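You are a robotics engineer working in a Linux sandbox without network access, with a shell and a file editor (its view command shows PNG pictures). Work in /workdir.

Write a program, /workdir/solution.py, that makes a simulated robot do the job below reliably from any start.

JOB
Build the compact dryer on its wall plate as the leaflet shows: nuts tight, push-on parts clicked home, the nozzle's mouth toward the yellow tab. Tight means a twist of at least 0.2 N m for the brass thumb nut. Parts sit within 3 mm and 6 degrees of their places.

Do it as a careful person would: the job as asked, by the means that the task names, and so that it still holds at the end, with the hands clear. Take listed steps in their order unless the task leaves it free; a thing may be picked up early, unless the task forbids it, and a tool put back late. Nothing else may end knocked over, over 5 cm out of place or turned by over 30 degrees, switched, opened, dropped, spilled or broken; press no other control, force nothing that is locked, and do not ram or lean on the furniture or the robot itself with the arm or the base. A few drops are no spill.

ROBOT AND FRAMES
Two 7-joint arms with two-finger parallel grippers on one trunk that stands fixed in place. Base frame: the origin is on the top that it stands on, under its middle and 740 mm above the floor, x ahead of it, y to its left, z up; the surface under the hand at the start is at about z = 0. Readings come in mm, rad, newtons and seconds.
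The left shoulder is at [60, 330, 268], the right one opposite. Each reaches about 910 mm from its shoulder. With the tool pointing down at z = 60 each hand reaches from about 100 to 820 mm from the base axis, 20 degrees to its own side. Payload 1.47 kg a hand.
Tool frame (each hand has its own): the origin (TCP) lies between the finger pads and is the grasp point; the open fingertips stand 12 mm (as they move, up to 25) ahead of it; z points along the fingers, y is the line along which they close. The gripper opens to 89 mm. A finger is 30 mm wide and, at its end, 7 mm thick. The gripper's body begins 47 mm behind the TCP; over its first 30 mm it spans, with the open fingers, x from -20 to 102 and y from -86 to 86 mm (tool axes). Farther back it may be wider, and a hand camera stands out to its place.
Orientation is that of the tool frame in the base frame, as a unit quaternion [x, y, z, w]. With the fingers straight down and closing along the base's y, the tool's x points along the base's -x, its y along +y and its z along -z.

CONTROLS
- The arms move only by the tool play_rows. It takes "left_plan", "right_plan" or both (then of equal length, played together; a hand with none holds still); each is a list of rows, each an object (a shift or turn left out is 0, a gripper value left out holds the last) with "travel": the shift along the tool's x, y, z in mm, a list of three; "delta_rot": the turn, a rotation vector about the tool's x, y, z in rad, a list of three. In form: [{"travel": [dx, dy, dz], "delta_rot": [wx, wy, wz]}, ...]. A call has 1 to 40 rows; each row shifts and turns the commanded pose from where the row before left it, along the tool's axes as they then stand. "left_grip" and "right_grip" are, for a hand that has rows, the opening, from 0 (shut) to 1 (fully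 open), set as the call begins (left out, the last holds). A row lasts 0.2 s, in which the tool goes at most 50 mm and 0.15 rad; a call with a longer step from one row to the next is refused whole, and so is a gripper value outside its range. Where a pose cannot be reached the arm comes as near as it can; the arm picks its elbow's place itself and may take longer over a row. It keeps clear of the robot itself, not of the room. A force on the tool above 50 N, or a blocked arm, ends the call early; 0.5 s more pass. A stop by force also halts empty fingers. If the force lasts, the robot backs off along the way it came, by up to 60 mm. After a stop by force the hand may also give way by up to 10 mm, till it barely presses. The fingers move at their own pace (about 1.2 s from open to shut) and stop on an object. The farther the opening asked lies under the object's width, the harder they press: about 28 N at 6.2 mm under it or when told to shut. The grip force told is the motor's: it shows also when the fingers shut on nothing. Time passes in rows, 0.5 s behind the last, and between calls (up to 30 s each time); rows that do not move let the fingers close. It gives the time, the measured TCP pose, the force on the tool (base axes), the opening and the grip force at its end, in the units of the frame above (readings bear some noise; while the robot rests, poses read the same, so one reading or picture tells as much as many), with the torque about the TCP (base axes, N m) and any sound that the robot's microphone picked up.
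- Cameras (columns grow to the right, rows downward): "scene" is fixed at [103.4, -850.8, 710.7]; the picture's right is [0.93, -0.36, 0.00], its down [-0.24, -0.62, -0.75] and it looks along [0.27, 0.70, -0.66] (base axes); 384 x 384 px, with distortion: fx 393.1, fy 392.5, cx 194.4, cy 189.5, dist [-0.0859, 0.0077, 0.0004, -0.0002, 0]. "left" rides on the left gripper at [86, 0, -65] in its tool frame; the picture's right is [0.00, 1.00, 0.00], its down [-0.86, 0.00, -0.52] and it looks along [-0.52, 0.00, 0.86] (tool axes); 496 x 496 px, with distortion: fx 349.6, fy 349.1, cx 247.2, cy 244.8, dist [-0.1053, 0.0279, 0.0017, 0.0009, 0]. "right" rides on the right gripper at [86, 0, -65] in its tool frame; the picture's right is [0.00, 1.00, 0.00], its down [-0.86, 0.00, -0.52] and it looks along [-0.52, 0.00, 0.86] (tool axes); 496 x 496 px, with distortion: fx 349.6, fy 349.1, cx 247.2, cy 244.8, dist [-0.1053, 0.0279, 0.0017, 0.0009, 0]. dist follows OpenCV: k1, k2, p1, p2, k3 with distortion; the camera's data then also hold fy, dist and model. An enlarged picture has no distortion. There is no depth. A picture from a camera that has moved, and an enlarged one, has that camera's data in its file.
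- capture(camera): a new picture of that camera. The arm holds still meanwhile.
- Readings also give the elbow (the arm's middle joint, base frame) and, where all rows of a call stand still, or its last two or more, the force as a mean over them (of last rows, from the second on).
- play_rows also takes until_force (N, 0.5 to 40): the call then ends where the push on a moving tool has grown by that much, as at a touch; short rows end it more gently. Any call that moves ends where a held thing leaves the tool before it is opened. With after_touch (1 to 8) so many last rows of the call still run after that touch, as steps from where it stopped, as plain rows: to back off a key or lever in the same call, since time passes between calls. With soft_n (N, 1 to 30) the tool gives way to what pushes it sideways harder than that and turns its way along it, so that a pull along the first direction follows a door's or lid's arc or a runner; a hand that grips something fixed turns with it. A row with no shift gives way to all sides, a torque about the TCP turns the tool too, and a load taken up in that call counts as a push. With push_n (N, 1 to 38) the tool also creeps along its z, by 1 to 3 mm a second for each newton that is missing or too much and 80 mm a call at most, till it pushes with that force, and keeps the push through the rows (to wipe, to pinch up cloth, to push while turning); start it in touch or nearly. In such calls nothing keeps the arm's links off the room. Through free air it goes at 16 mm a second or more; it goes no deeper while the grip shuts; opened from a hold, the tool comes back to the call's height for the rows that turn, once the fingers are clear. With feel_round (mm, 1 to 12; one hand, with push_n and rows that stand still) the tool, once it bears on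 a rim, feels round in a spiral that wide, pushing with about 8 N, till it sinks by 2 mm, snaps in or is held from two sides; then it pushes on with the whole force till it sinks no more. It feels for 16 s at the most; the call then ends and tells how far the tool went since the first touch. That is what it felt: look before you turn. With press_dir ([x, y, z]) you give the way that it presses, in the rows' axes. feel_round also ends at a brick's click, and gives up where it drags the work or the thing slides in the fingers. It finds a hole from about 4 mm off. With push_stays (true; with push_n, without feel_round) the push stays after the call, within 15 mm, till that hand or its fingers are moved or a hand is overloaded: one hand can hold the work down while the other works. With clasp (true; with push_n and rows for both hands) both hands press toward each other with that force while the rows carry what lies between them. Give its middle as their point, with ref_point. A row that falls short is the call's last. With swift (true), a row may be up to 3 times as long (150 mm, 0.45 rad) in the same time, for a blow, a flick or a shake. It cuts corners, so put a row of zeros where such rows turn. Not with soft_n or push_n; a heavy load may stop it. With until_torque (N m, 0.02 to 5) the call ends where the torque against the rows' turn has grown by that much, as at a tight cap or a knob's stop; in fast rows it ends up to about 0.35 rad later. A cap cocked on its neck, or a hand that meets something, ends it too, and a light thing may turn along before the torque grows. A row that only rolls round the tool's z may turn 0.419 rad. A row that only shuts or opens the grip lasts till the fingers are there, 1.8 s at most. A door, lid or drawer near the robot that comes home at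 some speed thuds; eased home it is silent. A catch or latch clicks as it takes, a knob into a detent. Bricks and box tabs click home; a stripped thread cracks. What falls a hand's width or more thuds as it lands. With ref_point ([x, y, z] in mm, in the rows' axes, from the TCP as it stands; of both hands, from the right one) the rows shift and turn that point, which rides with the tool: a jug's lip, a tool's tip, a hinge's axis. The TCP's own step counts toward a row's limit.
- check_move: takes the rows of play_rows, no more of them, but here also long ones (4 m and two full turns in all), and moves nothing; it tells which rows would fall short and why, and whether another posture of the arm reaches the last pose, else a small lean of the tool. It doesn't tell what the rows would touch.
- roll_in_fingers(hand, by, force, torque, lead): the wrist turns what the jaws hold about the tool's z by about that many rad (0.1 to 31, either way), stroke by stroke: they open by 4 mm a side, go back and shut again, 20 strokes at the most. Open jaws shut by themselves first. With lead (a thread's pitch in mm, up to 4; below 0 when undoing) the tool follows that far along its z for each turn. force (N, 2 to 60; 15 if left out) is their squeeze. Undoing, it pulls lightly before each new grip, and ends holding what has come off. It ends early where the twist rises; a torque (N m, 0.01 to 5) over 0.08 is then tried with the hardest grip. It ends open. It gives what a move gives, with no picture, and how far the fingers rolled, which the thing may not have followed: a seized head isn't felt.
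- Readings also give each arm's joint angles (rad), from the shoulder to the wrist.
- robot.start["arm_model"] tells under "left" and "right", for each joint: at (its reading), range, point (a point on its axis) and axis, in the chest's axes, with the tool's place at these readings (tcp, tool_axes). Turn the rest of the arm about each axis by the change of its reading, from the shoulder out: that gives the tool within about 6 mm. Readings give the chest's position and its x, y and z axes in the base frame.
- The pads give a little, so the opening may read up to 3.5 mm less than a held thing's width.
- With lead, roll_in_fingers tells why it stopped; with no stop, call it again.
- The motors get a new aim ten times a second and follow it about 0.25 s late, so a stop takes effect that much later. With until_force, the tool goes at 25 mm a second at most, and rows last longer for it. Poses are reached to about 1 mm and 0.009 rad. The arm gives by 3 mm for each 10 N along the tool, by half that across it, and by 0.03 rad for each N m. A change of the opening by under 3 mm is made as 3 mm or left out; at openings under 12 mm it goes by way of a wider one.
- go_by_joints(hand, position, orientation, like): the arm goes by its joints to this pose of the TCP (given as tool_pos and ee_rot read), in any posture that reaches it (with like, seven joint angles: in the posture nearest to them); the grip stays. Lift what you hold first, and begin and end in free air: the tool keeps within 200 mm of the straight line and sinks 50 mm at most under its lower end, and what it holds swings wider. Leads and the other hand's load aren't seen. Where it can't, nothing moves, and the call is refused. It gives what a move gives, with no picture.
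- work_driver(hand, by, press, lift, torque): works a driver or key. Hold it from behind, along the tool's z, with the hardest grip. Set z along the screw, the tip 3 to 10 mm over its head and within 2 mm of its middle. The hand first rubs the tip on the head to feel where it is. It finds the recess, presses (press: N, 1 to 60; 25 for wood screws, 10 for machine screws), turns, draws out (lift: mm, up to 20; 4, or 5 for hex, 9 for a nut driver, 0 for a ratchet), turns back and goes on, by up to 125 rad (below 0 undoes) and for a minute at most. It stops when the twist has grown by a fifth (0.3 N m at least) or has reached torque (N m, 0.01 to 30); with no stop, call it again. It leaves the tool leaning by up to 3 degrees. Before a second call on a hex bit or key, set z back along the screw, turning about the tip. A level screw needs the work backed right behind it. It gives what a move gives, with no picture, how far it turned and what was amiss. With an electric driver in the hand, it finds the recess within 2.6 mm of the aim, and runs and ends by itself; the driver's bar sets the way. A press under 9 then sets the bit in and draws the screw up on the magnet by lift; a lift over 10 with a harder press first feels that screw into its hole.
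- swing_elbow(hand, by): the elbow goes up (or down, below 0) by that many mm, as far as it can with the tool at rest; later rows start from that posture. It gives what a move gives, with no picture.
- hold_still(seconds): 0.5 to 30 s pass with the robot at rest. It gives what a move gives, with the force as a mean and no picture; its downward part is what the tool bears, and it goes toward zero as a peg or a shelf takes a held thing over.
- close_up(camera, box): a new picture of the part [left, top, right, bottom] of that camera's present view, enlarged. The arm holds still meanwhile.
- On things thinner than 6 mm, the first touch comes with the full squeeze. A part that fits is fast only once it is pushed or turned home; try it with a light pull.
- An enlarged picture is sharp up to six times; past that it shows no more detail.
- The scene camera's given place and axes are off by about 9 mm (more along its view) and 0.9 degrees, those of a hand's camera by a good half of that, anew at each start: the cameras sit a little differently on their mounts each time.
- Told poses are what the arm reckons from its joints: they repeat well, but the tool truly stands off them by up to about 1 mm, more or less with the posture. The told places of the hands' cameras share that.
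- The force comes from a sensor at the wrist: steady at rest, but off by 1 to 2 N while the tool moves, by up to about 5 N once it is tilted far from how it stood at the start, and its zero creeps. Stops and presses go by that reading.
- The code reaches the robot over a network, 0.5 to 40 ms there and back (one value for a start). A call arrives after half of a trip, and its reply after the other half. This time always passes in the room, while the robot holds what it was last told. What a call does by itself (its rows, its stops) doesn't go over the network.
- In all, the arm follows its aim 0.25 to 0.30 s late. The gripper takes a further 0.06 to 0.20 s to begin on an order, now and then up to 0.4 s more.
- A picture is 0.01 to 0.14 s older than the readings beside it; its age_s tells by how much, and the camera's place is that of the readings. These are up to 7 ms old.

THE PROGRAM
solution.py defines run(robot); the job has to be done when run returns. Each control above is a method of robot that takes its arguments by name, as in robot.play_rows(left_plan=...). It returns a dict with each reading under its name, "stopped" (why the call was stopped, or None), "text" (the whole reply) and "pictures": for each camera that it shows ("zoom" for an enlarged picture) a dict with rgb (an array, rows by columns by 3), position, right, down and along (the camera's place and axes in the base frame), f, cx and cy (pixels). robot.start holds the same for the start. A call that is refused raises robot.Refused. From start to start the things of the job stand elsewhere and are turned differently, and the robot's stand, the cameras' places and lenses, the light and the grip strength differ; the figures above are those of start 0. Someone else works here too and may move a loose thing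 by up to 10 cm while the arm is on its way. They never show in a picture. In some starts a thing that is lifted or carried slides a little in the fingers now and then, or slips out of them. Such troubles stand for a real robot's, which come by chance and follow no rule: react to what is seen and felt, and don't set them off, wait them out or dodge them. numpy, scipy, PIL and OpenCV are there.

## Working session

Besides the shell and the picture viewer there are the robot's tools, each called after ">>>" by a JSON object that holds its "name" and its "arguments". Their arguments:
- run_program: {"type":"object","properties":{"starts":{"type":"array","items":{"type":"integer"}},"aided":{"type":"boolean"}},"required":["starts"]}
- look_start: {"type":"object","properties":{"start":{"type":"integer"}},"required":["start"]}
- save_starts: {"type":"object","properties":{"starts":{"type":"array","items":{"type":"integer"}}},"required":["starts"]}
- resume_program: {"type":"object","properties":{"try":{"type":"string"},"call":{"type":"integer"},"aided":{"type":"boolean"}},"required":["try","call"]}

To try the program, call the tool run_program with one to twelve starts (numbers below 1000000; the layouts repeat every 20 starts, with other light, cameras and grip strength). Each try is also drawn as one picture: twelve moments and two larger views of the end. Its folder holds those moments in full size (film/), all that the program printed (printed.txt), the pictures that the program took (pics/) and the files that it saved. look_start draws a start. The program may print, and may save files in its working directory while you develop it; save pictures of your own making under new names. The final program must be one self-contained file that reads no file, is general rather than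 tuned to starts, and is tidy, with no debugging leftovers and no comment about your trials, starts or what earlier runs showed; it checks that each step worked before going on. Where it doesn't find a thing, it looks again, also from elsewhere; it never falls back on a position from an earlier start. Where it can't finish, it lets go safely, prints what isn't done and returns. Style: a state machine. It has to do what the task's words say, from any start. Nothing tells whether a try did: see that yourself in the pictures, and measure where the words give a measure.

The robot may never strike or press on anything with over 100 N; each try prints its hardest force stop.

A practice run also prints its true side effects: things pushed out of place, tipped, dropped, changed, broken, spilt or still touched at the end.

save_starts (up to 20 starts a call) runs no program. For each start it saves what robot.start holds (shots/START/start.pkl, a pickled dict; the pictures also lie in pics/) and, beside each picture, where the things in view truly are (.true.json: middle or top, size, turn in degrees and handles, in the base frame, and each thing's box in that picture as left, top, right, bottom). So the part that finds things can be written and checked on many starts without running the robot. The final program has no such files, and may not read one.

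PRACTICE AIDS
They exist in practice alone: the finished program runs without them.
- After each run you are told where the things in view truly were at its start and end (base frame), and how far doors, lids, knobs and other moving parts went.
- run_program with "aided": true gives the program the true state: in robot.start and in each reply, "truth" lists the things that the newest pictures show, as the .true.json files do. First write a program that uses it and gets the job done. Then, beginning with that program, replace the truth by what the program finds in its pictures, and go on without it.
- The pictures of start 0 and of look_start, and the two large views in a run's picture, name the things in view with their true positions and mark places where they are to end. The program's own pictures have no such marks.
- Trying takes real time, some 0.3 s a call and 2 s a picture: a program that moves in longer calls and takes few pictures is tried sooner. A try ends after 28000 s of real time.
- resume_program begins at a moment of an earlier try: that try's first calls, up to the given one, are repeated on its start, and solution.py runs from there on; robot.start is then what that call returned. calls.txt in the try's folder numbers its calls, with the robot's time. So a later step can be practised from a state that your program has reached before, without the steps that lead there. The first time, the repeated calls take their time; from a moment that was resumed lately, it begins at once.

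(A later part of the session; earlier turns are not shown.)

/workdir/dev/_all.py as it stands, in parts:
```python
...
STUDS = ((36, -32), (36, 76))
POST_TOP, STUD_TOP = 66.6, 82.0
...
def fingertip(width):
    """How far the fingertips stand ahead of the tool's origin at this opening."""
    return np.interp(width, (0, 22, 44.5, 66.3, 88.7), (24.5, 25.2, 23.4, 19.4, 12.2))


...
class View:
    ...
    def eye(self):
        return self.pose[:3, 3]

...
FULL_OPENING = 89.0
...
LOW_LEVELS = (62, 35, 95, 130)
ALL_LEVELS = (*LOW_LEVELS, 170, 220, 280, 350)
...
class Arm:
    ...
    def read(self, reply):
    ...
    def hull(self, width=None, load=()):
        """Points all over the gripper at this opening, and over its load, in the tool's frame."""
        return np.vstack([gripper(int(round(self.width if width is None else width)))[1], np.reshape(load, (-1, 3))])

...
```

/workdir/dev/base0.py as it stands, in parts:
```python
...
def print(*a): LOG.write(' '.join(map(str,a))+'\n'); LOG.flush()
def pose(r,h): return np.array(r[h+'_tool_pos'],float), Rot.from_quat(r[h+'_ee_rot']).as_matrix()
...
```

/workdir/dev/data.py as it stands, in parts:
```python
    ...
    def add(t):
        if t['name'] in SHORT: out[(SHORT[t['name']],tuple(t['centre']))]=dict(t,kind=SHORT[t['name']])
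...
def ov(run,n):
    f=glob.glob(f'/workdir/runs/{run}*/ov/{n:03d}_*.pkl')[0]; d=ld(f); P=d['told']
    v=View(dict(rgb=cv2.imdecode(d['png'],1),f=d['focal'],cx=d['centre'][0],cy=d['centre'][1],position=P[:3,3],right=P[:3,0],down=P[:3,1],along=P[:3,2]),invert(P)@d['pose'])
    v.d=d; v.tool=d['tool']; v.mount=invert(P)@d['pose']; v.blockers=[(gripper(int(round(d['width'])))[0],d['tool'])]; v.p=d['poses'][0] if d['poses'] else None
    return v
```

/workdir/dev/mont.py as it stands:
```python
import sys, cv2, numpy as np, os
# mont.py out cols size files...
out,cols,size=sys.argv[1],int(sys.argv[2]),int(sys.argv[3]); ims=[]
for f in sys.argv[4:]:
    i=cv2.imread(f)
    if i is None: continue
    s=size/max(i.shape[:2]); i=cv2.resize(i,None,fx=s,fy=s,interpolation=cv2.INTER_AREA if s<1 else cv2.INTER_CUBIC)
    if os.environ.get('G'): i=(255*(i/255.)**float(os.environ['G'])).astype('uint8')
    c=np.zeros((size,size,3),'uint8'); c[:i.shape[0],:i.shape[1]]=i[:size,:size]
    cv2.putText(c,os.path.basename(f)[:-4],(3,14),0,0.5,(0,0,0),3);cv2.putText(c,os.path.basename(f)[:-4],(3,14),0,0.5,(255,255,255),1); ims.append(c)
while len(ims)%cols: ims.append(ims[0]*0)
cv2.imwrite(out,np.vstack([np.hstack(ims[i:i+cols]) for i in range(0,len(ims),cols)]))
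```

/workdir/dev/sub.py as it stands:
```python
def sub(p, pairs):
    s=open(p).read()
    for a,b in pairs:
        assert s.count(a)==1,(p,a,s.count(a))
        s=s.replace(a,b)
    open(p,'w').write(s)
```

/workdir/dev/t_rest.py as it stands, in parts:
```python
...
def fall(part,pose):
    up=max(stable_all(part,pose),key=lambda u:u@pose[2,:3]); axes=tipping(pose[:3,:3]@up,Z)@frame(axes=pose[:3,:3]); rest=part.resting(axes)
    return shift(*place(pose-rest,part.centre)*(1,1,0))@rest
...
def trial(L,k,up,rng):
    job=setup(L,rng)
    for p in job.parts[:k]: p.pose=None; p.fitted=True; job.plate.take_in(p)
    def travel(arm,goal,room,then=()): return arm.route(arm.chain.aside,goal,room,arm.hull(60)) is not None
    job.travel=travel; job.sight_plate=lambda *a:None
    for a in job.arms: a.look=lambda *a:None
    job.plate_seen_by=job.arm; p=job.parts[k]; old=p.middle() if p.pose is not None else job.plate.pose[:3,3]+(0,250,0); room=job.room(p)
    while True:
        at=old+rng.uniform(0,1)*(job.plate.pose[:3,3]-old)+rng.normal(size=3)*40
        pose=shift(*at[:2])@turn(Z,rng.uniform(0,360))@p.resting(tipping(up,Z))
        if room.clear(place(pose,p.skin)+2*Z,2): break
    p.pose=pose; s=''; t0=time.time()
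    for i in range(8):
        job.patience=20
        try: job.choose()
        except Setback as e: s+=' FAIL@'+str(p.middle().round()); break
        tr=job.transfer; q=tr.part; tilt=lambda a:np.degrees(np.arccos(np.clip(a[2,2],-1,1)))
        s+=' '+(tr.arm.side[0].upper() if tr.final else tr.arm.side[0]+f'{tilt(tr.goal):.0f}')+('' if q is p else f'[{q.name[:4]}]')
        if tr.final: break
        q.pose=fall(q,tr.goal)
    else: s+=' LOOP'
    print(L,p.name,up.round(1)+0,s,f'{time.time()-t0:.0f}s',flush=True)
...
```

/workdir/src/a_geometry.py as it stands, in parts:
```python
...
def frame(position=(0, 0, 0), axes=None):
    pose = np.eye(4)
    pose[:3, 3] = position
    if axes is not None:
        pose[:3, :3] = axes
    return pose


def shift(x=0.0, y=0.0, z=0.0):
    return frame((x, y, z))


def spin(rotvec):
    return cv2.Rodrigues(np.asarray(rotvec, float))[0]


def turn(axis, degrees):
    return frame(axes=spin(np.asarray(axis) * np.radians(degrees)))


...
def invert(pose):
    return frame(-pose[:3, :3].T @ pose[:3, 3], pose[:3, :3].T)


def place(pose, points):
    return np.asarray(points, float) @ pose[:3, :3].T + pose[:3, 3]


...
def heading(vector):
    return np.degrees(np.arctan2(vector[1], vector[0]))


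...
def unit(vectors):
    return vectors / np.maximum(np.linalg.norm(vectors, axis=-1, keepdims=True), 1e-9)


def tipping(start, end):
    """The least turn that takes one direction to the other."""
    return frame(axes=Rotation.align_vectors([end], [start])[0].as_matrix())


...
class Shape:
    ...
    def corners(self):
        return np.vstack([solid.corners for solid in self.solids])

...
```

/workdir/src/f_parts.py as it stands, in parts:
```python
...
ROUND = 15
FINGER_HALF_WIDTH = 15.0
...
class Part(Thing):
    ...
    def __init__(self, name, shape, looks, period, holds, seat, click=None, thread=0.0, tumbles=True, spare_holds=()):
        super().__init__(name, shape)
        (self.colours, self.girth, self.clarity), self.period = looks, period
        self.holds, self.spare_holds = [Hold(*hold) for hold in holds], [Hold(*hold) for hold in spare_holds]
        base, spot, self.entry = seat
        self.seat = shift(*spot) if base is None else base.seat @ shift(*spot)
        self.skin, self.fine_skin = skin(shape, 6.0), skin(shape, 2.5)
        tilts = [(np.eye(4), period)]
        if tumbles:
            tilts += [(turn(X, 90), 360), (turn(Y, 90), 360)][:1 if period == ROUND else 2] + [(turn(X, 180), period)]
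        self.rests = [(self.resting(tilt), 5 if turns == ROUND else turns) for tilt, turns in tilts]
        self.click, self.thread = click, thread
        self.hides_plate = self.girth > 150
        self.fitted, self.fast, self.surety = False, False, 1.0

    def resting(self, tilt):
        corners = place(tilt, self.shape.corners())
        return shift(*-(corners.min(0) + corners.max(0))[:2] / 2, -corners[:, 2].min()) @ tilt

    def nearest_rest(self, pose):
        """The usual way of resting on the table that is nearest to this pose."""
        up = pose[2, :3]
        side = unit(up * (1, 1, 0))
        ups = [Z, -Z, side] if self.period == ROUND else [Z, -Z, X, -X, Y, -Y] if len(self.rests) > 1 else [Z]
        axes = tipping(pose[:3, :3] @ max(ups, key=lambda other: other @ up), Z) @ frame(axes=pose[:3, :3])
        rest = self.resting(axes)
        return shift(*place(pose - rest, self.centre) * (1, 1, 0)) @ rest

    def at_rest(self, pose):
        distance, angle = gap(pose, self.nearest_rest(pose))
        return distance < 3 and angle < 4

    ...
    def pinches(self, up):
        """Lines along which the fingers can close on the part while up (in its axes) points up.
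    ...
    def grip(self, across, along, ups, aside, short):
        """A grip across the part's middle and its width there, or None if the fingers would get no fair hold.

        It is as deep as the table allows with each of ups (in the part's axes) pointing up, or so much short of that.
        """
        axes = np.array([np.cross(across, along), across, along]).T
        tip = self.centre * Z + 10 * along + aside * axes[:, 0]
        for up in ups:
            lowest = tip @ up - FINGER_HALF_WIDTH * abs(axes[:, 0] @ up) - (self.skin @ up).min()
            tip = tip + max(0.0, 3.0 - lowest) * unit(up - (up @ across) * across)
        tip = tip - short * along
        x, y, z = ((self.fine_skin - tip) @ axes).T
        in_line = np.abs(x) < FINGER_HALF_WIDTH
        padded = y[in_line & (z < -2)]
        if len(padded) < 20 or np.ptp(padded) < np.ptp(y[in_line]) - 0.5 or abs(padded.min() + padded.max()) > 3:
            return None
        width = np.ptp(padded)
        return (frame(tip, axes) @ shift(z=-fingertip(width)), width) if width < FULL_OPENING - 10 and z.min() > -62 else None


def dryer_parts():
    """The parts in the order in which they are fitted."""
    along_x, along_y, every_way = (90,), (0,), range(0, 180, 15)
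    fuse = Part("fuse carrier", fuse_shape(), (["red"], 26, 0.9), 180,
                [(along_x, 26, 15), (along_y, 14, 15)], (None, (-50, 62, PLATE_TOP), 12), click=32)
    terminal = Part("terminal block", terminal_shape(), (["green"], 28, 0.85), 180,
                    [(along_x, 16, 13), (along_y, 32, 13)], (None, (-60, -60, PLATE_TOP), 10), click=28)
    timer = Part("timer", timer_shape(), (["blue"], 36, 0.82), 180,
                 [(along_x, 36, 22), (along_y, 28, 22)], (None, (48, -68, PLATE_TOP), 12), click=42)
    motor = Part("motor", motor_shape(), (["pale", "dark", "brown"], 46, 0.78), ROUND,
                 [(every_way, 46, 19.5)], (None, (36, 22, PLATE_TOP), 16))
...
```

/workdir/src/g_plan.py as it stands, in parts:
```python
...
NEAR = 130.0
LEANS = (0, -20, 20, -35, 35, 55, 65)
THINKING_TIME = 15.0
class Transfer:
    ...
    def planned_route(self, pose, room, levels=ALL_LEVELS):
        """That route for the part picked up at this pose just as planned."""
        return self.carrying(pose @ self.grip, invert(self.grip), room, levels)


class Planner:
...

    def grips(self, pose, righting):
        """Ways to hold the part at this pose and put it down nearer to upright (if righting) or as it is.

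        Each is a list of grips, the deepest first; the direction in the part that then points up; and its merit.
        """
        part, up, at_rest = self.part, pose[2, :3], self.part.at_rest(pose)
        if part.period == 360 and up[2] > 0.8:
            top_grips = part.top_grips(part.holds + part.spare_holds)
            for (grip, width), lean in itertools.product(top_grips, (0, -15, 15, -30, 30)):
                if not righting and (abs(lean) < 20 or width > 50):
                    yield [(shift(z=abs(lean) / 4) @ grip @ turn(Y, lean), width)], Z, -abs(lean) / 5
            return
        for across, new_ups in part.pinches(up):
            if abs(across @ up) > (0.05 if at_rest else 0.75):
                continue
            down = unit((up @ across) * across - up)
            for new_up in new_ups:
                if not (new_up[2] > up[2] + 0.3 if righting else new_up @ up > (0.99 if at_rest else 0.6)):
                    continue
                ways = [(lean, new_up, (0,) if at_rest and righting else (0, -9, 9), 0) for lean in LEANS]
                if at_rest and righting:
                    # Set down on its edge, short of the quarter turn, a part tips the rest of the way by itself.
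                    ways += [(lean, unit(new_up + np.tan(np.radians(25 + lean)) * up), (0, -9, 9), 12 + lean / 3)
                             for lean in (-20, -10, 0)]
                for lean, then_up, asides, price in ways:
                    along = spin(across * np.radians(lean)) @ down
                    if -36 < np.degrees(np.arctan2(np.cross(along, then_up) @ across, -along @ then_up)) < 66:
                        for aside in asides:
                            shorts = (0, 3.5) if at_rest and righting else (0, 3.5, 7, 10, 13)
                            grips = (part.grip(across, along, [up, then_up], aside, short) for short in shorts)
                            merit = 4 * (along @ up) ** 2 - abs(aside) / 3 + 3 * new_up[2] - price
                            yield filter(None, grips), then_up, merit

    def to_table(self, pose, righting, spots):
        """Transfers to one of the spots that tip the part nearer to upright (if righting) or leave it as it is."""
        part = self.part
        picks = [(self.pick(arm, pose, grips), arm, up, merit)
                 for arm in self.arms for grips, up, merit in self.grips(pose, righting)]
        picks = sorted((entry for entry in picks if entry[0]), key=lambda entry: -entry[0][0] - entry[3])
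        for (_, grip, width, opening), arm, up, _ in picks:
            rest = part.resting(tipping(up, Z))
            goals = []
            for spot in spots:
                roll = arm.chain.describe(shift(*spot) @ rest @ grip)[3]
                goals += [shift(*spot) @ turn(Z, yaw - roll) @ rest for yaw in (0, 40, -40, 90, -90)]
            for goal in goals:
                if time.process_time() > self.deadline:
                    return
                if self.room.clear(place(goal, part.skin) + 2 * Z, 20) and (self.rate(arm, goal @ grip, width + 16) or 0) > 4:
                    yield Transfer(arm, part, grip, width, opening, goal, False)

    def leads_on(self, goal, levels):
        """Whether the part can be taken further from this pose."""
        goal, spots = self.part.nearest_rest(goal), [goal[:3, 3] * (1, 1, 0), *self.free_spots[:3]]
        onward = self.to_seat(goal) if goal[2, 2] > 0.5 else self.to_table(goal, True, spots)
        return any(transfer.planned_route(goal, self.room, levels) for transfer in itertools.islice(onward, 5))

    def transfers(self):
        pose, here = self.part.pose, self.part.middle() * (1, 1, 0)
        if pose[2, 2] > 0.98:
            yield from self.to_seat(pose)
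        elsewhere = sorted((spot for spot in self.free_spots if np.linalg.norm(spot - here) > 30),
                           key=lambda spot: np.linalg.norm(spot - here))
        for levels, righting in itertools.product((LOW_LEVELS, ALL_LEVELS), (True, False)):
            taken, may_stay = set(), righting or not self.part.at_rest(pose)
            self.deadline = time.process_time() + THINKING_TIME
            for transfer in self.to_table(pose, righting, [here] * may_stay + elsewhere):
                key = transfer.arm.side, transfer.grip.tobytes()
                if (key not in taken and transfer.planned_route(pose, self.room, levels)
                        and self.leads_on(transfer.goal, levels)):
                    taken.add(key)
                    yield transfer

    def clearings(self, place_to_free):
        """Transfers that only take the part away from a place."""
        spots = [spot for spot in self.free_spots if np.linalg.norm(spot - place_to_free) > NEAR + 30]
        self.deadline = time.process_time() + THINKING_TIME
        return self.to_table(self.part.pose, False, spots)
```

```bash
cd /workdir && python3 - <<'EOF'
exec(open('dev/sub.py').read())
s=open('src/f_parts.py').read()
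a=s.index("    def nearest_rest(self, pose):"); b=s.index("    def at_rest")
s=s[:a]+'''    def settled(self, up):
        """The direction in the part that points up once it has come to rest, if this one does as it is let go."""
        round_about = spin(Z * np.radians(heading(up) - ROUND / 2 if self.period == ROUND else 0))
        up = up @ round_about
        key = tuple(up.round(2))
        if key not in self.falls:
            for _ in range(120):
                lever = self.levers[(self.levers @ up).argmax()]
                up = unit(up - 0.03 * unit(lever - (lever @ up) * up))
            self.falls[key] = self.facets[(self.facets @ up).argmax()]
        return round_about @ self.falls[key]

    def nearest_rest(self, pose):
        """The pose in which it comes to rest on the table from this one."""
        rest = self.resting(tipping(pose[:3, :3] @ self.settled(pose[2, :3]), Z) @ frame(axes=pose[:3, :3]))
        return shift(*place(pose - rest, self.centre) * (1, 1, 0)) @ rest

'''+s[b:]
a=s.index("        x, y, z = ((self.fine_skin - tip) @ axes).T"); b=s.index("\n\ndef dryer_parts")
s=s[:a]+'''        local = (self.fine_skin - tip) @ axes
        in_line = local[np.abs(local[:, 0]) < FINGER_HALF_WIDTH]
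        padded = in_line[in_line[:, 2] < -2]
        if len(padded) < 20 or local[:, 2].min() < -62:
            return None
        low, high = padded[:, 1].min(), padded[:, 1].max()
        if not np.ptp(in_line[:, 1]) - 0.5 < high - low < FULL_OPENING - 10:
            return None
        touched = [padded[np.abs(padded[:, 1] - side) < 0.6, ::2] for side in (low, high)]
        if np.linalg.norm(touched[0][:, None] - touched[1], axis=2).min() > 3:
            return None
        return frame(tip, axes) @ shift(0, (low + high) / 2, -fingertip(high - low)), high - low
'''+s[b:]
open('src/f_parts.py','w').write(s)
sub('src/f_parts.py',[
('''        tilts = [(np.eye(4), period)]
''','''        hull = ConvexHull(shape.corners())
        self.levers, self.facets = self.fine_skin.mean(0) - hull.points[hull.vertices], -hull.equations[:, :3]
        self.falls = {}
        tilts = [(np.eye(4), period)]
'''),
('''        """A grip across the part's middle and its width there, or None if the fingers would get no fair hold.''',
 '''        """A grip across the part and its width there, or None unless the pads would bear on it right opposite.'''),
])
s=open('src/g_plan.py').read()
a=s.index("    def grips(self, pose, righting):"); b=s.index("    def to_table(")
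s=s[:a]+'''    def grips(self, pose, righting):
        """Ways to hold the part at this pose and put it down nearer to upright (if righting) or as it is.

        Each is a list of grips, the deepest first; the direction in the part that then points up; and its merit.
        Where the wrist can't lean far enough, the part is set on its edge, and tips the rest of the way by itself.
        """
        part, up = self.part, pose[2, :3]
        if part.period == 360 and up[2] > 0.8:
            top_grips = part.top_grips(part.holds + part.spare_holds)
            for (grip, width), lean in itertools.product(top_grips, (0, -15, 15, -30, 30)):
                if not righting and (abs(lean) < 20 or width > 50):
                    yield [(shift(z=abs(lean) / 4) @ grip @ turn(Y, lean), width)], Z, -abs(lean) / 5
            return
        plain = part.period < 360 and part.at_rest(pose)
        asides = (0, -9, 9) if part.period < 360 else (0, -9, 9, -17, 17)
        shorts = (0, 3.5) if plain and righting else (0, 3.5, 7, 10, 13)
        for (across, squares), lean in itertools.product(part.pinches(up), LEANS):
            if abs(across @ up) > (0.05 if plain else 0.75):
                continue
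            along = spin(across * np.radians(lean)) @ unit((up @ across) * across - up)
            edges = [spin(across * np.radians(-most)) @ -along for most in (-35, 65)]
            for new_up in squares + edges if righting else [up] if part.at_rest(pose) else squares:
                if not -36 < np.degrees(np.arctan2(np.cross(along, new_up) @ across, -along @ new_up)) < 66:
                    continue
                end = part.settled(unit(new_up + 0.1 * up))
                if end[2] > up[2] + 0.25 if righting else new_up @ up > 0.6:
                    merit = 4 * (along @ up) ** 2 + 3 * end[2] - 5 * (end @ new_up < 0.999) - 60 * (1 - end @ new_up)
                    for aside in asides:
                        grips = (part.grip(across, along, [up, new_up], aside, short) for short in shorts)
                        yield filter(None, grips), new_up, merit - abs(aside) / (1.5 if plain and righting else 3)

'''+s[b:]
a=s.index("        for levels, righting in itertools.product((LOW_LEVELS"); b=s.index("    def clearings")
s=s[:a]+'''        for levels, righting in itertools.product((LOW_LEVELS, ALL_LEVELS), (True, False)):
            taken, unsure, may_stay = set(), {}, righting or not self.part.at_rest(pose)
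            self.deadline = time.process_time() + THINKING_TIME
            for transfer in self.to_table(pose, righting, [here] * may_stay + elsewhere):
                key = transfer.arm.side, transfer.grip.tobytes()
                if key not in taken and transfer.planned_route(pose, self.room, levels):
                    if self.leads_on(transfer.goal, levels):
                        taken.add(key)
                        yield transfer
                    elif righting:
                        unsure.setdefault(key, transfer)
            yield from (transfer for key, transfer in unsure.items() if key not in taken)

'''+s[b:]
open('src/g_plan.py','w').write(s)
sub('src/g_plan.py',[("LEANS = (0, -20, 20, -35, 35, 55, 65)","LEANS = (0, -10, -20, 20, -35, 35, 55, 65)")])
sub('dev/t_rest.py',[("q.pose=fall(q,tr.goal)","q.pose=q.nearest_rest(tr.goal); s+=f'>{tilt(q.pose):.0f}'*int(abs(tilt(q.pose)-tilt(tr.goal))>1)"),("p.resting(tipping(up,Z))","p.resting(tipping(p.settled(up),Z))")])
EOF
python3 - <<'EOF'
exec(open('/workdir/dev/data.py').read())
for p in dryer_parts():
    print(p.name,p.fine_skin.mean(0),[round(np.degrees(np.arccos(p.settled(spin(X*np.radians(t))@Z)[2]))) for t in range(0,181,15)],[p.at_rest(turn(Z,33)@r) for r,_ in p.rests])
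EOF
(timeout 550 python3 dev/t_rest.py 1 7 12 10 5 9 4 3 0 1 2 > /tmp/o1.txt 2>&1 &  timeout 550 python3 dev/t_rest.py 1 13 6 > /tmp/o2.txt 2>&1; wait); cat /tmp/o1.txt /tmp/o2.txt
```

```text
fuse carrier [-0.04 -0.33 15.91] [0, 0, 90, 90, 90, 90, 90, 90, 90, 90, 90, 180, 180] [np.True_, np.True_, np.True_, np.True_]
terminal block [-0.17 -0.22 13.51] [0, 0, 0, 0, 90, 90, 90, 90, 90, 180, 180, 180, 180] [np.True_, np.True_, np.True_, np.True_]
timer [-0.02 -0.28 21.1 ] [0, 0, 0, 90, 90, 90, 90, 90, 90, 90, 180, 180, 180] [np.True_, np.True_, np.True_, np.True_]
motor [ 0.06 -0.03 20.61] [0, 0, 0, 0, 90, 90, 90, 90, 90, 139, 139, 139, 180] [np.True_, np.True_, np.True_]
capacitor [ 0.03 -0.03 26.73] [0, 0, 90, 90, 90, 90, 90, 90, 90, 90, 90, 180, 180] [np.True_, np.True_, np.True_]
fan [ 0.13 -0.11  9.22] [0, 0, 0, 0, 0, 90, 90, 90, 180, 180, 180, 180, 180] [np.True_, np.True_, np.True_]
fan housing [-7.15 -2.88 27.78] [0, 0, 0, 0, 68, 68, 68, 90, 180, 180, 180, 180, 180] [np.True_]
thumb nut [ 0.01 -0.04 11.31] [0, 0, 0, 62, 62, 62, 90, 90, 90, 180, 180, 180, 180] [np.True_, np.True_, np.True_]
thumb nut [ 0.01 -0.04 11.31] [0, 0, 0, 62, 62, 62, 90, 90, 90, 180, 180, 180, 180] [np.True_, np.True_, np.True_]
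heater [-0.02 -0.01 38.91] [0, 0, 90, 90, 90, 90, 90, 90, 90, 90, 90, 180, 180] [np.True_, np.True_, np.True_]
air filter [ 0.14 -0.01  8.9 ] [0, 0, 0, 0, 0, 90, 90, 90, 180, 180, 180, 180, 180] [np.True_, np.True_, np.True_]
cover [-2.61  1.02 50.87] [0, 0, 0, 0, 0, 90, 90, 90, 173, 173, 172, 173, 172] [np.True_]
button cap [0.01 0.01 9.92] [0, 0, 0, 61, 61, 61, 90, 90, 180, 180, 180, 180, 180] [np.True_, np.True_, np.True_]
nozzle [-5.22  0.   20.4 ] [0, 0, 0, 0, 90, 91, 91, 110, 110, 175, 175, 175, 175] [np.True_]
9 thumb nut [ 0.  0. -1.]  r180 r110>90 r65>62 r27>0 R 18s
10 thumb nut [ 0.4 -0.9  0. ]  l0 L 1s
10 thumb nut [-0.9  0.1  0.5]  r0 R 2s
5 button cap [ 0.  0. -1.]  l105>90 l60 r0 R 6s
11 button cap [-0.8  0.3  0.5]  r0 L 1s
16 button cap [-1.   0.1  0. ]  l75>61 l36>0 L 2s
3 air filter [ 0.  0. -1.]  l90 r20>0 R 18s
8 air filter [0.4 0.9 0. ]  r0 R 1s
4 fan [ 0.  0. -1.]  l90 l0 R 6s
11 fan [-0.6 -0.8  0. ]  r0 L 2s
5 heater [1.  0.1 0. ]  r0 L 1s
2 heater [ 0.  0. -1.]  l90 l15>0 R 9s
11 capacitor [ 1.  -0.1  0. ]  r5>0 L 1s
19 capacitor [ 0.  0. -1.]  r90 l90 l5>0 R 18s
2 motor [-1.   0.1  0. ]  r0 R 1s
11 motor [-0.7  0.1 -0.7]  r90 r0 R 4s
13 motor [ 0.  0. -1.]  r90 l25>0 L 12s
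16 fuse carrier [0. 1. 0.]  l0 R 1s
19 fuse carrier [-1.  0.  0.]  r0 L 1s
2 fuse carrier [ 0.  0. -1.]  r90 l15>0 L 10s
19 terminal block [1. 0. 0.]  r90 l15>0 R 3s
15 terminal block [ 0.  0. -1.]  l90 l0 L 3s
16 terminal block [0. 1. 0.]  l0 L 1s
18 timer [0. 1. 0.]  l0 R 1s
3 timer [-1.  0.  0.]  r90 l0 R 3s
5 timer [ 0.  0. -1.]  l90 l90 r0 L 26s
9 nozzle [ 0.1  0.  -1. ]  r110 l90 r15>0 L 22s
10 nozzle [ 0.2 -0.9 -0.3]  l90 l16>0 R 18s
10 nozzle [ 0.2  0.9 -0.3]  l10>0 R 5s
5 nozzle [-0.4  0.9 -0.3]  r90 l0 R 13s
1 nozzle [-0.4 -0.9 -0.3]  r10>0 R 4s
2 nozzle [-0.9  0.4 -0.3]  l90 l16>0 R 16s
19 nozzle [-0.9 -0.4 -0.3]  r90 r16>0 L 14s
5 nozzle [0.9 0.  0.4]  l0 R 6s
8 nozzle [ 0.7 -0.5  0.5]  l0 L 33s
5 nozzle [0.7 0.5 0.5]  l8>0 L 8s
1 fan housing [ 0.  0. -1.]  r95>90 r15>0 R 9s
16 fan housing [ 0.6 -0.3 -0.7]  l90 l15>0 R 8s
14 fan housing [ 0.5  0.2 -0.9]  r90 r15>0 R 11s
4 fan housing [-0.9  0.5  0. ]  l0 L 3s
2 fan housing [-1.  -0.1  0. ]  l5>0 R 4s
7 fan housing [-0.6  0.3 -0.7]  l90 r5>0 L 6s
6 fan housing [-0.7 -0.3 -0.7]  r94>90 l0 L 18s
9 fan housing [ 0.6 -0.7  0.4]  r0 R 2s
2 fan housing [0.  0.8 0.6]  r0 R 4s
0 fan housing [-0.6  0.7  0.4]  FAIL@[ 376. -192.   49.] 4s
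3 fan housing [-0.1 -0.8  0.6]  r68 r0 R 10s
2 fan housing [0.5 0.9 0. ]  r60>56 l0 L 11s
```

```bash
cd /workdir && (python3 dev/t_plan.py 1 0 1 2 3 4 5 6 7 8 9 10 11 12 13 14 15 16 17 18 19 > /tmp/plan.txt 2>&1 &) ; n=$(grep -n "SETBACK the right arm did not get there: it fell short" runs/026_start72/log.txt | head -1 | cut -d: -f1); sed -n "$((n-8)),$((n+22))p" runs/026_start72/log.txt | grep -v "^  miss" | cut -c1-210
```

```text
  #475 t1097.8 play r plan=2 grip=1.0 [401.4, 66.5, 145.0] F [0.2, 0.2, 0.3] w 88.7 e394 J[ 0.4  1.   1.1  1.1  2.3 -1.4  0.4] 
base 0.6 [ 1.41 -1.11  1.67] 0.35 [366.76 -11.68   1.67]
  ov120
verify 0.8 [-0.28  0.08 -0.13] [ 0.14 -0.52  0.04] loose 0.79 [ 0.74  1.65 -0.14] [ 6.37 -4.43 -0.53] True
  ov121
CHECKPOINT 476 wall 1218 cpu 271
STATE choose thumb nut
  #477 t1105.1 play r plan=6 [400.7, 66.1, 258.6] F [0.0, 0.1, 0.0] w 88.7 e403 right hand out of reach, approached as far as the arm can: row 5 (row 5: joint 5, 6 at its end (1 is at the shoulder); short by 15
SETBACK the right arm did not get there: it fell short wall 1229 cpu 275 TRUE [307.0, 175.0, 20.0] [114.0]
STATE recover heater
STATE back_off heater
STATE survey heater
STATE choose heater
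  #478 t1109.5 play r plan=2 [400.3, 64.4, 263.3] F [0.0, 0.0, 0.1] w 88.7 e410 right hand out of reach, approached as far as the arm can: row 1 (row 1: joint 5, 6 at its end (1 is at the shoulder); short by 16
SETBACK the right arm did not get there: it fell short wall 1236 cpu 279 TRUE [307.0, 175.0, 20.0] [114.0]
STATE recover heater
STATE back_off heater
STATE survey heater
STATE choose heater
  #479 t1113.8 play r plan=2 [399.3, 64.4, 267.7] F [0.2, 0.1, 0.3] w 88.7 e408 right hand out of reach, approached as far as the arm can: row 1 (row 1: joint 5, 6 at its end (1 is at the shoulder); short by 14
SETBACK the right arm did not get there: it fell short wall 1244 cpu 282 TRUE [307.0, 175.0, 20.0] [114.0]
STATE recover heater
STATE back_off heater
STATE survey heater
STATE choose heater
  #480 t1118.3 play r plan=2 [398.8, 62.8, 271.9] F [-0.1, 0.0, 0.2] w 88.7 e409 right hand out of reach, approached as far as the arm can: row 1 (row 1: joint 5, 6 at its end (1 is at the shoulder); short by 1
SETBACK the right arm did not get there: it fell short wall 1253 cpu 286 TRUE [307.0, 175.0, 20.0] [114.0]
STATE recover heater
STATE back_off heater
STATE survey heater
STATE choose heater
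```

```bash
cd /workdir && n=$(grep -n "SETBACK the fuse carrier is not" runs/026_start70/log.txt | head -1 | cut -d: -f1); sed -n "$((n-6)),$((n+14))p" runs/026_start70/log.txt | grep -v "^  miss\|^  #" | cut -c1-210; echo; n=$(grep -n "SETBACK the fingers met" runs/026_start63/log.txt | head -1 | cut -d: -f1); sed -n "$((n-14)),$((n))p" runs/026_start63/log.txt | grep -v "^  miss" | cut -c1-210; echo;  n=$(grep -n "SETBACK the cover is not" runs/026_start66/log.txt | head -1 | cut -d: -f1); sed -n "$((n-5)),$((n))p" runs/026_start66/log.txt | grep -v "^  miss" | cut -c1-210
```

```text
transfer fuse carrier left False 26.0 52.0 pick [-15.3  328.06  31.99 -55.57   0.5    0.35] put [-48.74 569.02  29.56  43.39   0.66  -0.7 ] [ 460. -100.    0.]
STATE inspect fuse carrier
inspect evidence 21.09 28.16 (np.float64(21.048347198779787), np.float64(89.71242574720335))
inspect 15.26 82.38
  ov033
shows fuse carrier 0.5 0.61 0.12 [366.16 257.72   7.  ] -0.0
SETBACK the fuse carrier is not where it was wall 170 cpu 32 TRUE [371.0, 255.0, 7.0] [109.0]
STATE recover fuse carrier
STATE back_off fuse carrier
STATE survey fuse carrier
shows fuse carrier 1.13 0.94 0.97 [371.52 255.45   7.  ] -0.0
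  ov034
STATE choose fuse carrier

  #90 t124.0 play l plan=7 [340.4, 99.3, 84.7] F [-0.7, -1.2, 1.0] w 88.8 e509 J[-0.   0.5  0.8  2.  -0.4  1.4  0.1] 
transfer fuse carrier left False 26.0 52.0 pick [-37.89 327.38  32.   -14.66   0.15   0.59] put [-56.34 605.87  29.56  42.93   0.65  -0.7 ] [ 420. -180.    0.]
STATE inspect fuse carrier
inspect evidence 76.68 77.39 (np.float64(0.07012988540354186), np.float64(0.008731619184139311))
inspect 1.82 0.08
  ov021
shows fuse carrier 1.05 0.92 0.79 [309.72 138.04   7.06] -0.0
STATE grasp fuse carrier
  #92 t126.0 play l plan=1 grip=0.58 [331.8, 109.2, 65.0] F [-0.1, -1.1, 1.0] w 52.2 e507 J[-0.1  0.5  0.9  2.1 -0.4  1.4  0.2] 
  #93 t127.3 play l plan=11 until_force=6 [329.8, 112.2, 59.6] F [-0.5, -0.1, 2.9] w 52.2 e507 J[-0.1  0.5  0.8  2.1 -0.4  1.4  0.2] stopped in row 4 (left hand): FORCE
  ov022
SETBACK the fingers met something on their way down wall 141 cpu 24 TRUE [311.0, 139.0, 7.0] [127.0]

STATE inspect cover
inspect evidence 3.75 15.39 (np.float64(0.21031137473949), np.float64(0.16762653102647948))
inspect 1.68 0.18
  ov110
shows cover 0.68 0.42 0.92 [442.12 584.86  56.13] 1.0
SETBACK the cover is not where it was wall 901 cpu 92 TRUE [442.0, 586.0, 56.0] [173.0]
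```

```bash
cd /workdir && cat > /tmp/t.py <<'EOF'
exec(open('/workdir/dev/data.py').read())
v=ov('026_start63',22); P=v.d['things'][0]; T=v.tool
for s in STUDS: print('stud top in tool',place(invert(T)@P,(*s,STUD_TOP)))
print(T)
EOF
python3 /tmp/t.py; python3 dev/mont.py a 4 380 runs/026_start70/ov/033*.jpg runs/026_start70/ov/034*.jpg runs/026_start66/ov/110*.jpg runs/026_start63/ov/022*.jpg; grep -n "J\[" runs/026_start72/log.txt | awk -F: '$1>900' | head -12 | cut -c1-200
```

```text
stud top in tool [ 97.93  77.2  -95.01]
stud top in tool [ 27.58  11.3  -46.31]
[[  0.5   -0.79  -0.35 329.8 ]
 [ -0.65  -0.61   0.45 112.2 ]
 [ -0.57   0.    -0.82  59.6 ]
 [  0.     0.     0.     1.  ]]
922:  #443 t912.9 play r plan=11 [451.3, -182.9, 45.1] F [0.0, 0.0, -0.2] w 24.0 e524 J[-1.4 -0.4  2.   2.6  2.4  0.3 -1.9] 
928:  #445 t914.1 play r plan=1 [451.0, -183.3, 41.4] F [0.0, -0.1, -0.1] w 24.0 e521 J[-1.4 -0.5  2.   2.6  2.4  0.3 -1.9] 
930:  #446 t916.4 play r plan=14 until_force=2.5 [452.1, -182.9, 30.9] F [0.1, 0.0, 0.2] w 24.0 e511 J[-1.4 -0.5  2.   2.6  2.4  0.4 -1.9] stopped in row 9 (right hand): FORCE
931:  #447 t917.8 play r plan=2 grip=0.46 [452.1, -183.0, 30.9] F [-0.1, -0.1, 0.1] w 40.5 e510 J[-1.4 -0.5  2.   2.6  2.4  0.4 -1.9] 
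932:  #448 t919.0 play r plan=3 [416.9, -196.4, 83.8] F [0.2, 0.0, 0.1] w 40.5 e555 J[-0.8 -0.2  1.4  2.7  2.4  0.1 -2.1] 
936:  #450 t921.7 play r plan=7 [460.0, -180.0, 98.1] F [0.1, -0.1, 0.2] w 40.5 e479 J[-0.3  0.7  0.9  1.8  2.5 -1.  -2.6] 
948:  #454 t927.5 play r plan=10 until_force=6 [460.6, -179.2, 32.7] F [0.2, 0.0, 0.1] w 50.3 e460 J[-0.1  0.7  0.7  1.8  2.5 -0.8 -2.6] 
951:  #456 t929.5 play r plan=2 grip=0.14 [460.8, -179.2, 32.7] F [0.0, -0.1, 0.0] w 24.0 e460 J[-0.1  0.7  0.7  1.8  2.5 -0.8 -2.6] 
953:  #458 t931.8 play r plan=8 [456.9, -92.2, 125.7] F [0.2, -0.1, -0.1] w 24.0 e453 J[-0.1  0.8  1.   1.6  2.4 -1.2 -2.8] 
955:  #459 t932.9 swin r by=99.9 [457.3, -91.8, 125.7] F [0.3, 0.0, -0.4] w 24.0 e470 J[ 0.1  0.7  0.7  1.5  2.7 -1.1 -2.9] right hand out of reach, approached as far as the arm can: row 1
956:  #460 t935.1 play r plan=8 [398.8, 64.6, 122.2] F [0.1, 0.2, -0.1] w 24.0 e388 J[ 0.4  1.1  1.1  1.2  2.2 -1.4 -3.1] 
957:  #461 t935.9 play r plan=1 [401.5, 64.1, 123.7] F [-0.1, -0.2, -0.4] w 24.0 e388 J[ 0.4  1.1  1.1  1.2  2.2 -1.4 -3.1] Traceback (most recent call last):
  File "/workdir/dev/mont.py", line 12, in <module>
    cv2.imwrite(out,np.vstack([np.hstack(ims[i:i+cols]) for i in range(0,len(ims),cols)]))
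    ~~~~~~~~~~~^^^^^^^^^^^^^^^^^^^^^^^^^^^^^^^^^^^^^^^^^^^^^^^^^^^^^^^^^^^^^^^^^^^^^^^^^^^
cv2.error: OpenCV(4.12.0) /io/opencv/modules/imgcodecs/src/loadsave.cpp:1051: error: (-2:Unspecified error) could not find a writer for the specified extension in function 'imwrite_'
```

View /workdir/pics/a.png

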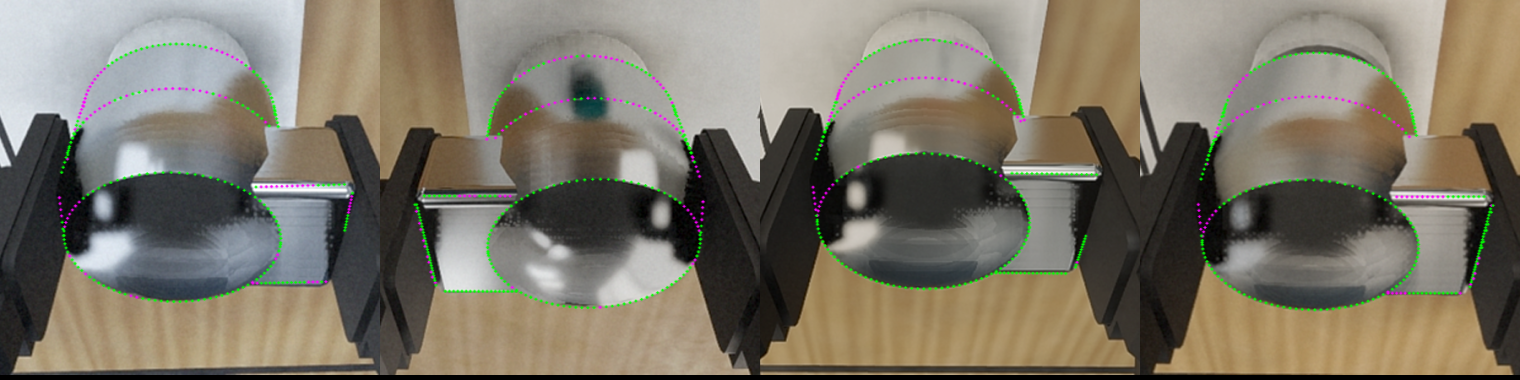

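```bash
cd /workdir && python3 dev/mont.py pics/a.png 4 380 runs/026_start70/ov/033*.jpg runs/026_start70/ov/034*.jpg runs/026_start66/ov/110*.jpg runs/026_start63/ov/022*.jpg; sed -n 905,923p runs/026_start72/log.txt | grep -v "^  miss" | cut -c1-200; cat /tmp/plan.txt
```

```text
transfer thumb nut right False 24.8 50.8 pick [  3.48 552.19  32.06  34.01   0.34  -0.51] put [ 20.58 418.55  32.06  -0.5   -0.01  -0.61] [ 460. -180.    0.]
STATE inspect thumb nut
inspect evidence 62.36 62.57 (np.float64(0.013502057364659294), np.float64(0.8316186112785793))
inspect 2.99 0.0
  ov114
shows thumb nut 1.15 0.92 0.92 [ 616.51 -288.86    9.9 ] 1.0
STATE grasp thumb nut
  #437 t902.2 play r plan=1 grip=0.57 [591.0, -308.1, 64.4] F [0.1, 0.1, 0.2] w 50.8 e528 
  #438 t904.8 play r plan=10 until_force=6 [609.4, -293.9, 32.2] F [0.0, 0.0, 0.0] w 50.8 e506 
shows thumb nut 1.06 0.86 0.88 [ 616.58 -288.85   11.31] 1.0
grasp off 0.86 [ 0.87  0.32 -0.94]
  #440 t906.8 play r plan=2 grip=0.14 [609.2, -294.1, 32.1] F [0.1, -0.3, 0.1] w 24.0 e506 
STATE carry thumb nut
  #442 t909.8 play r plan=11 [482.2, -232.2, 125.6] F [-0.4, 0.1, -0.2] w 24.0 e565 
  #443 t912.9 play r plan=11 [451.3, -182.9, 45.1] F [0.0, 0.0, -0.2] w 24.0 e524 J[-1.4 -0.4  2.   2.6  2.4  0.3 -1.9] 
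```

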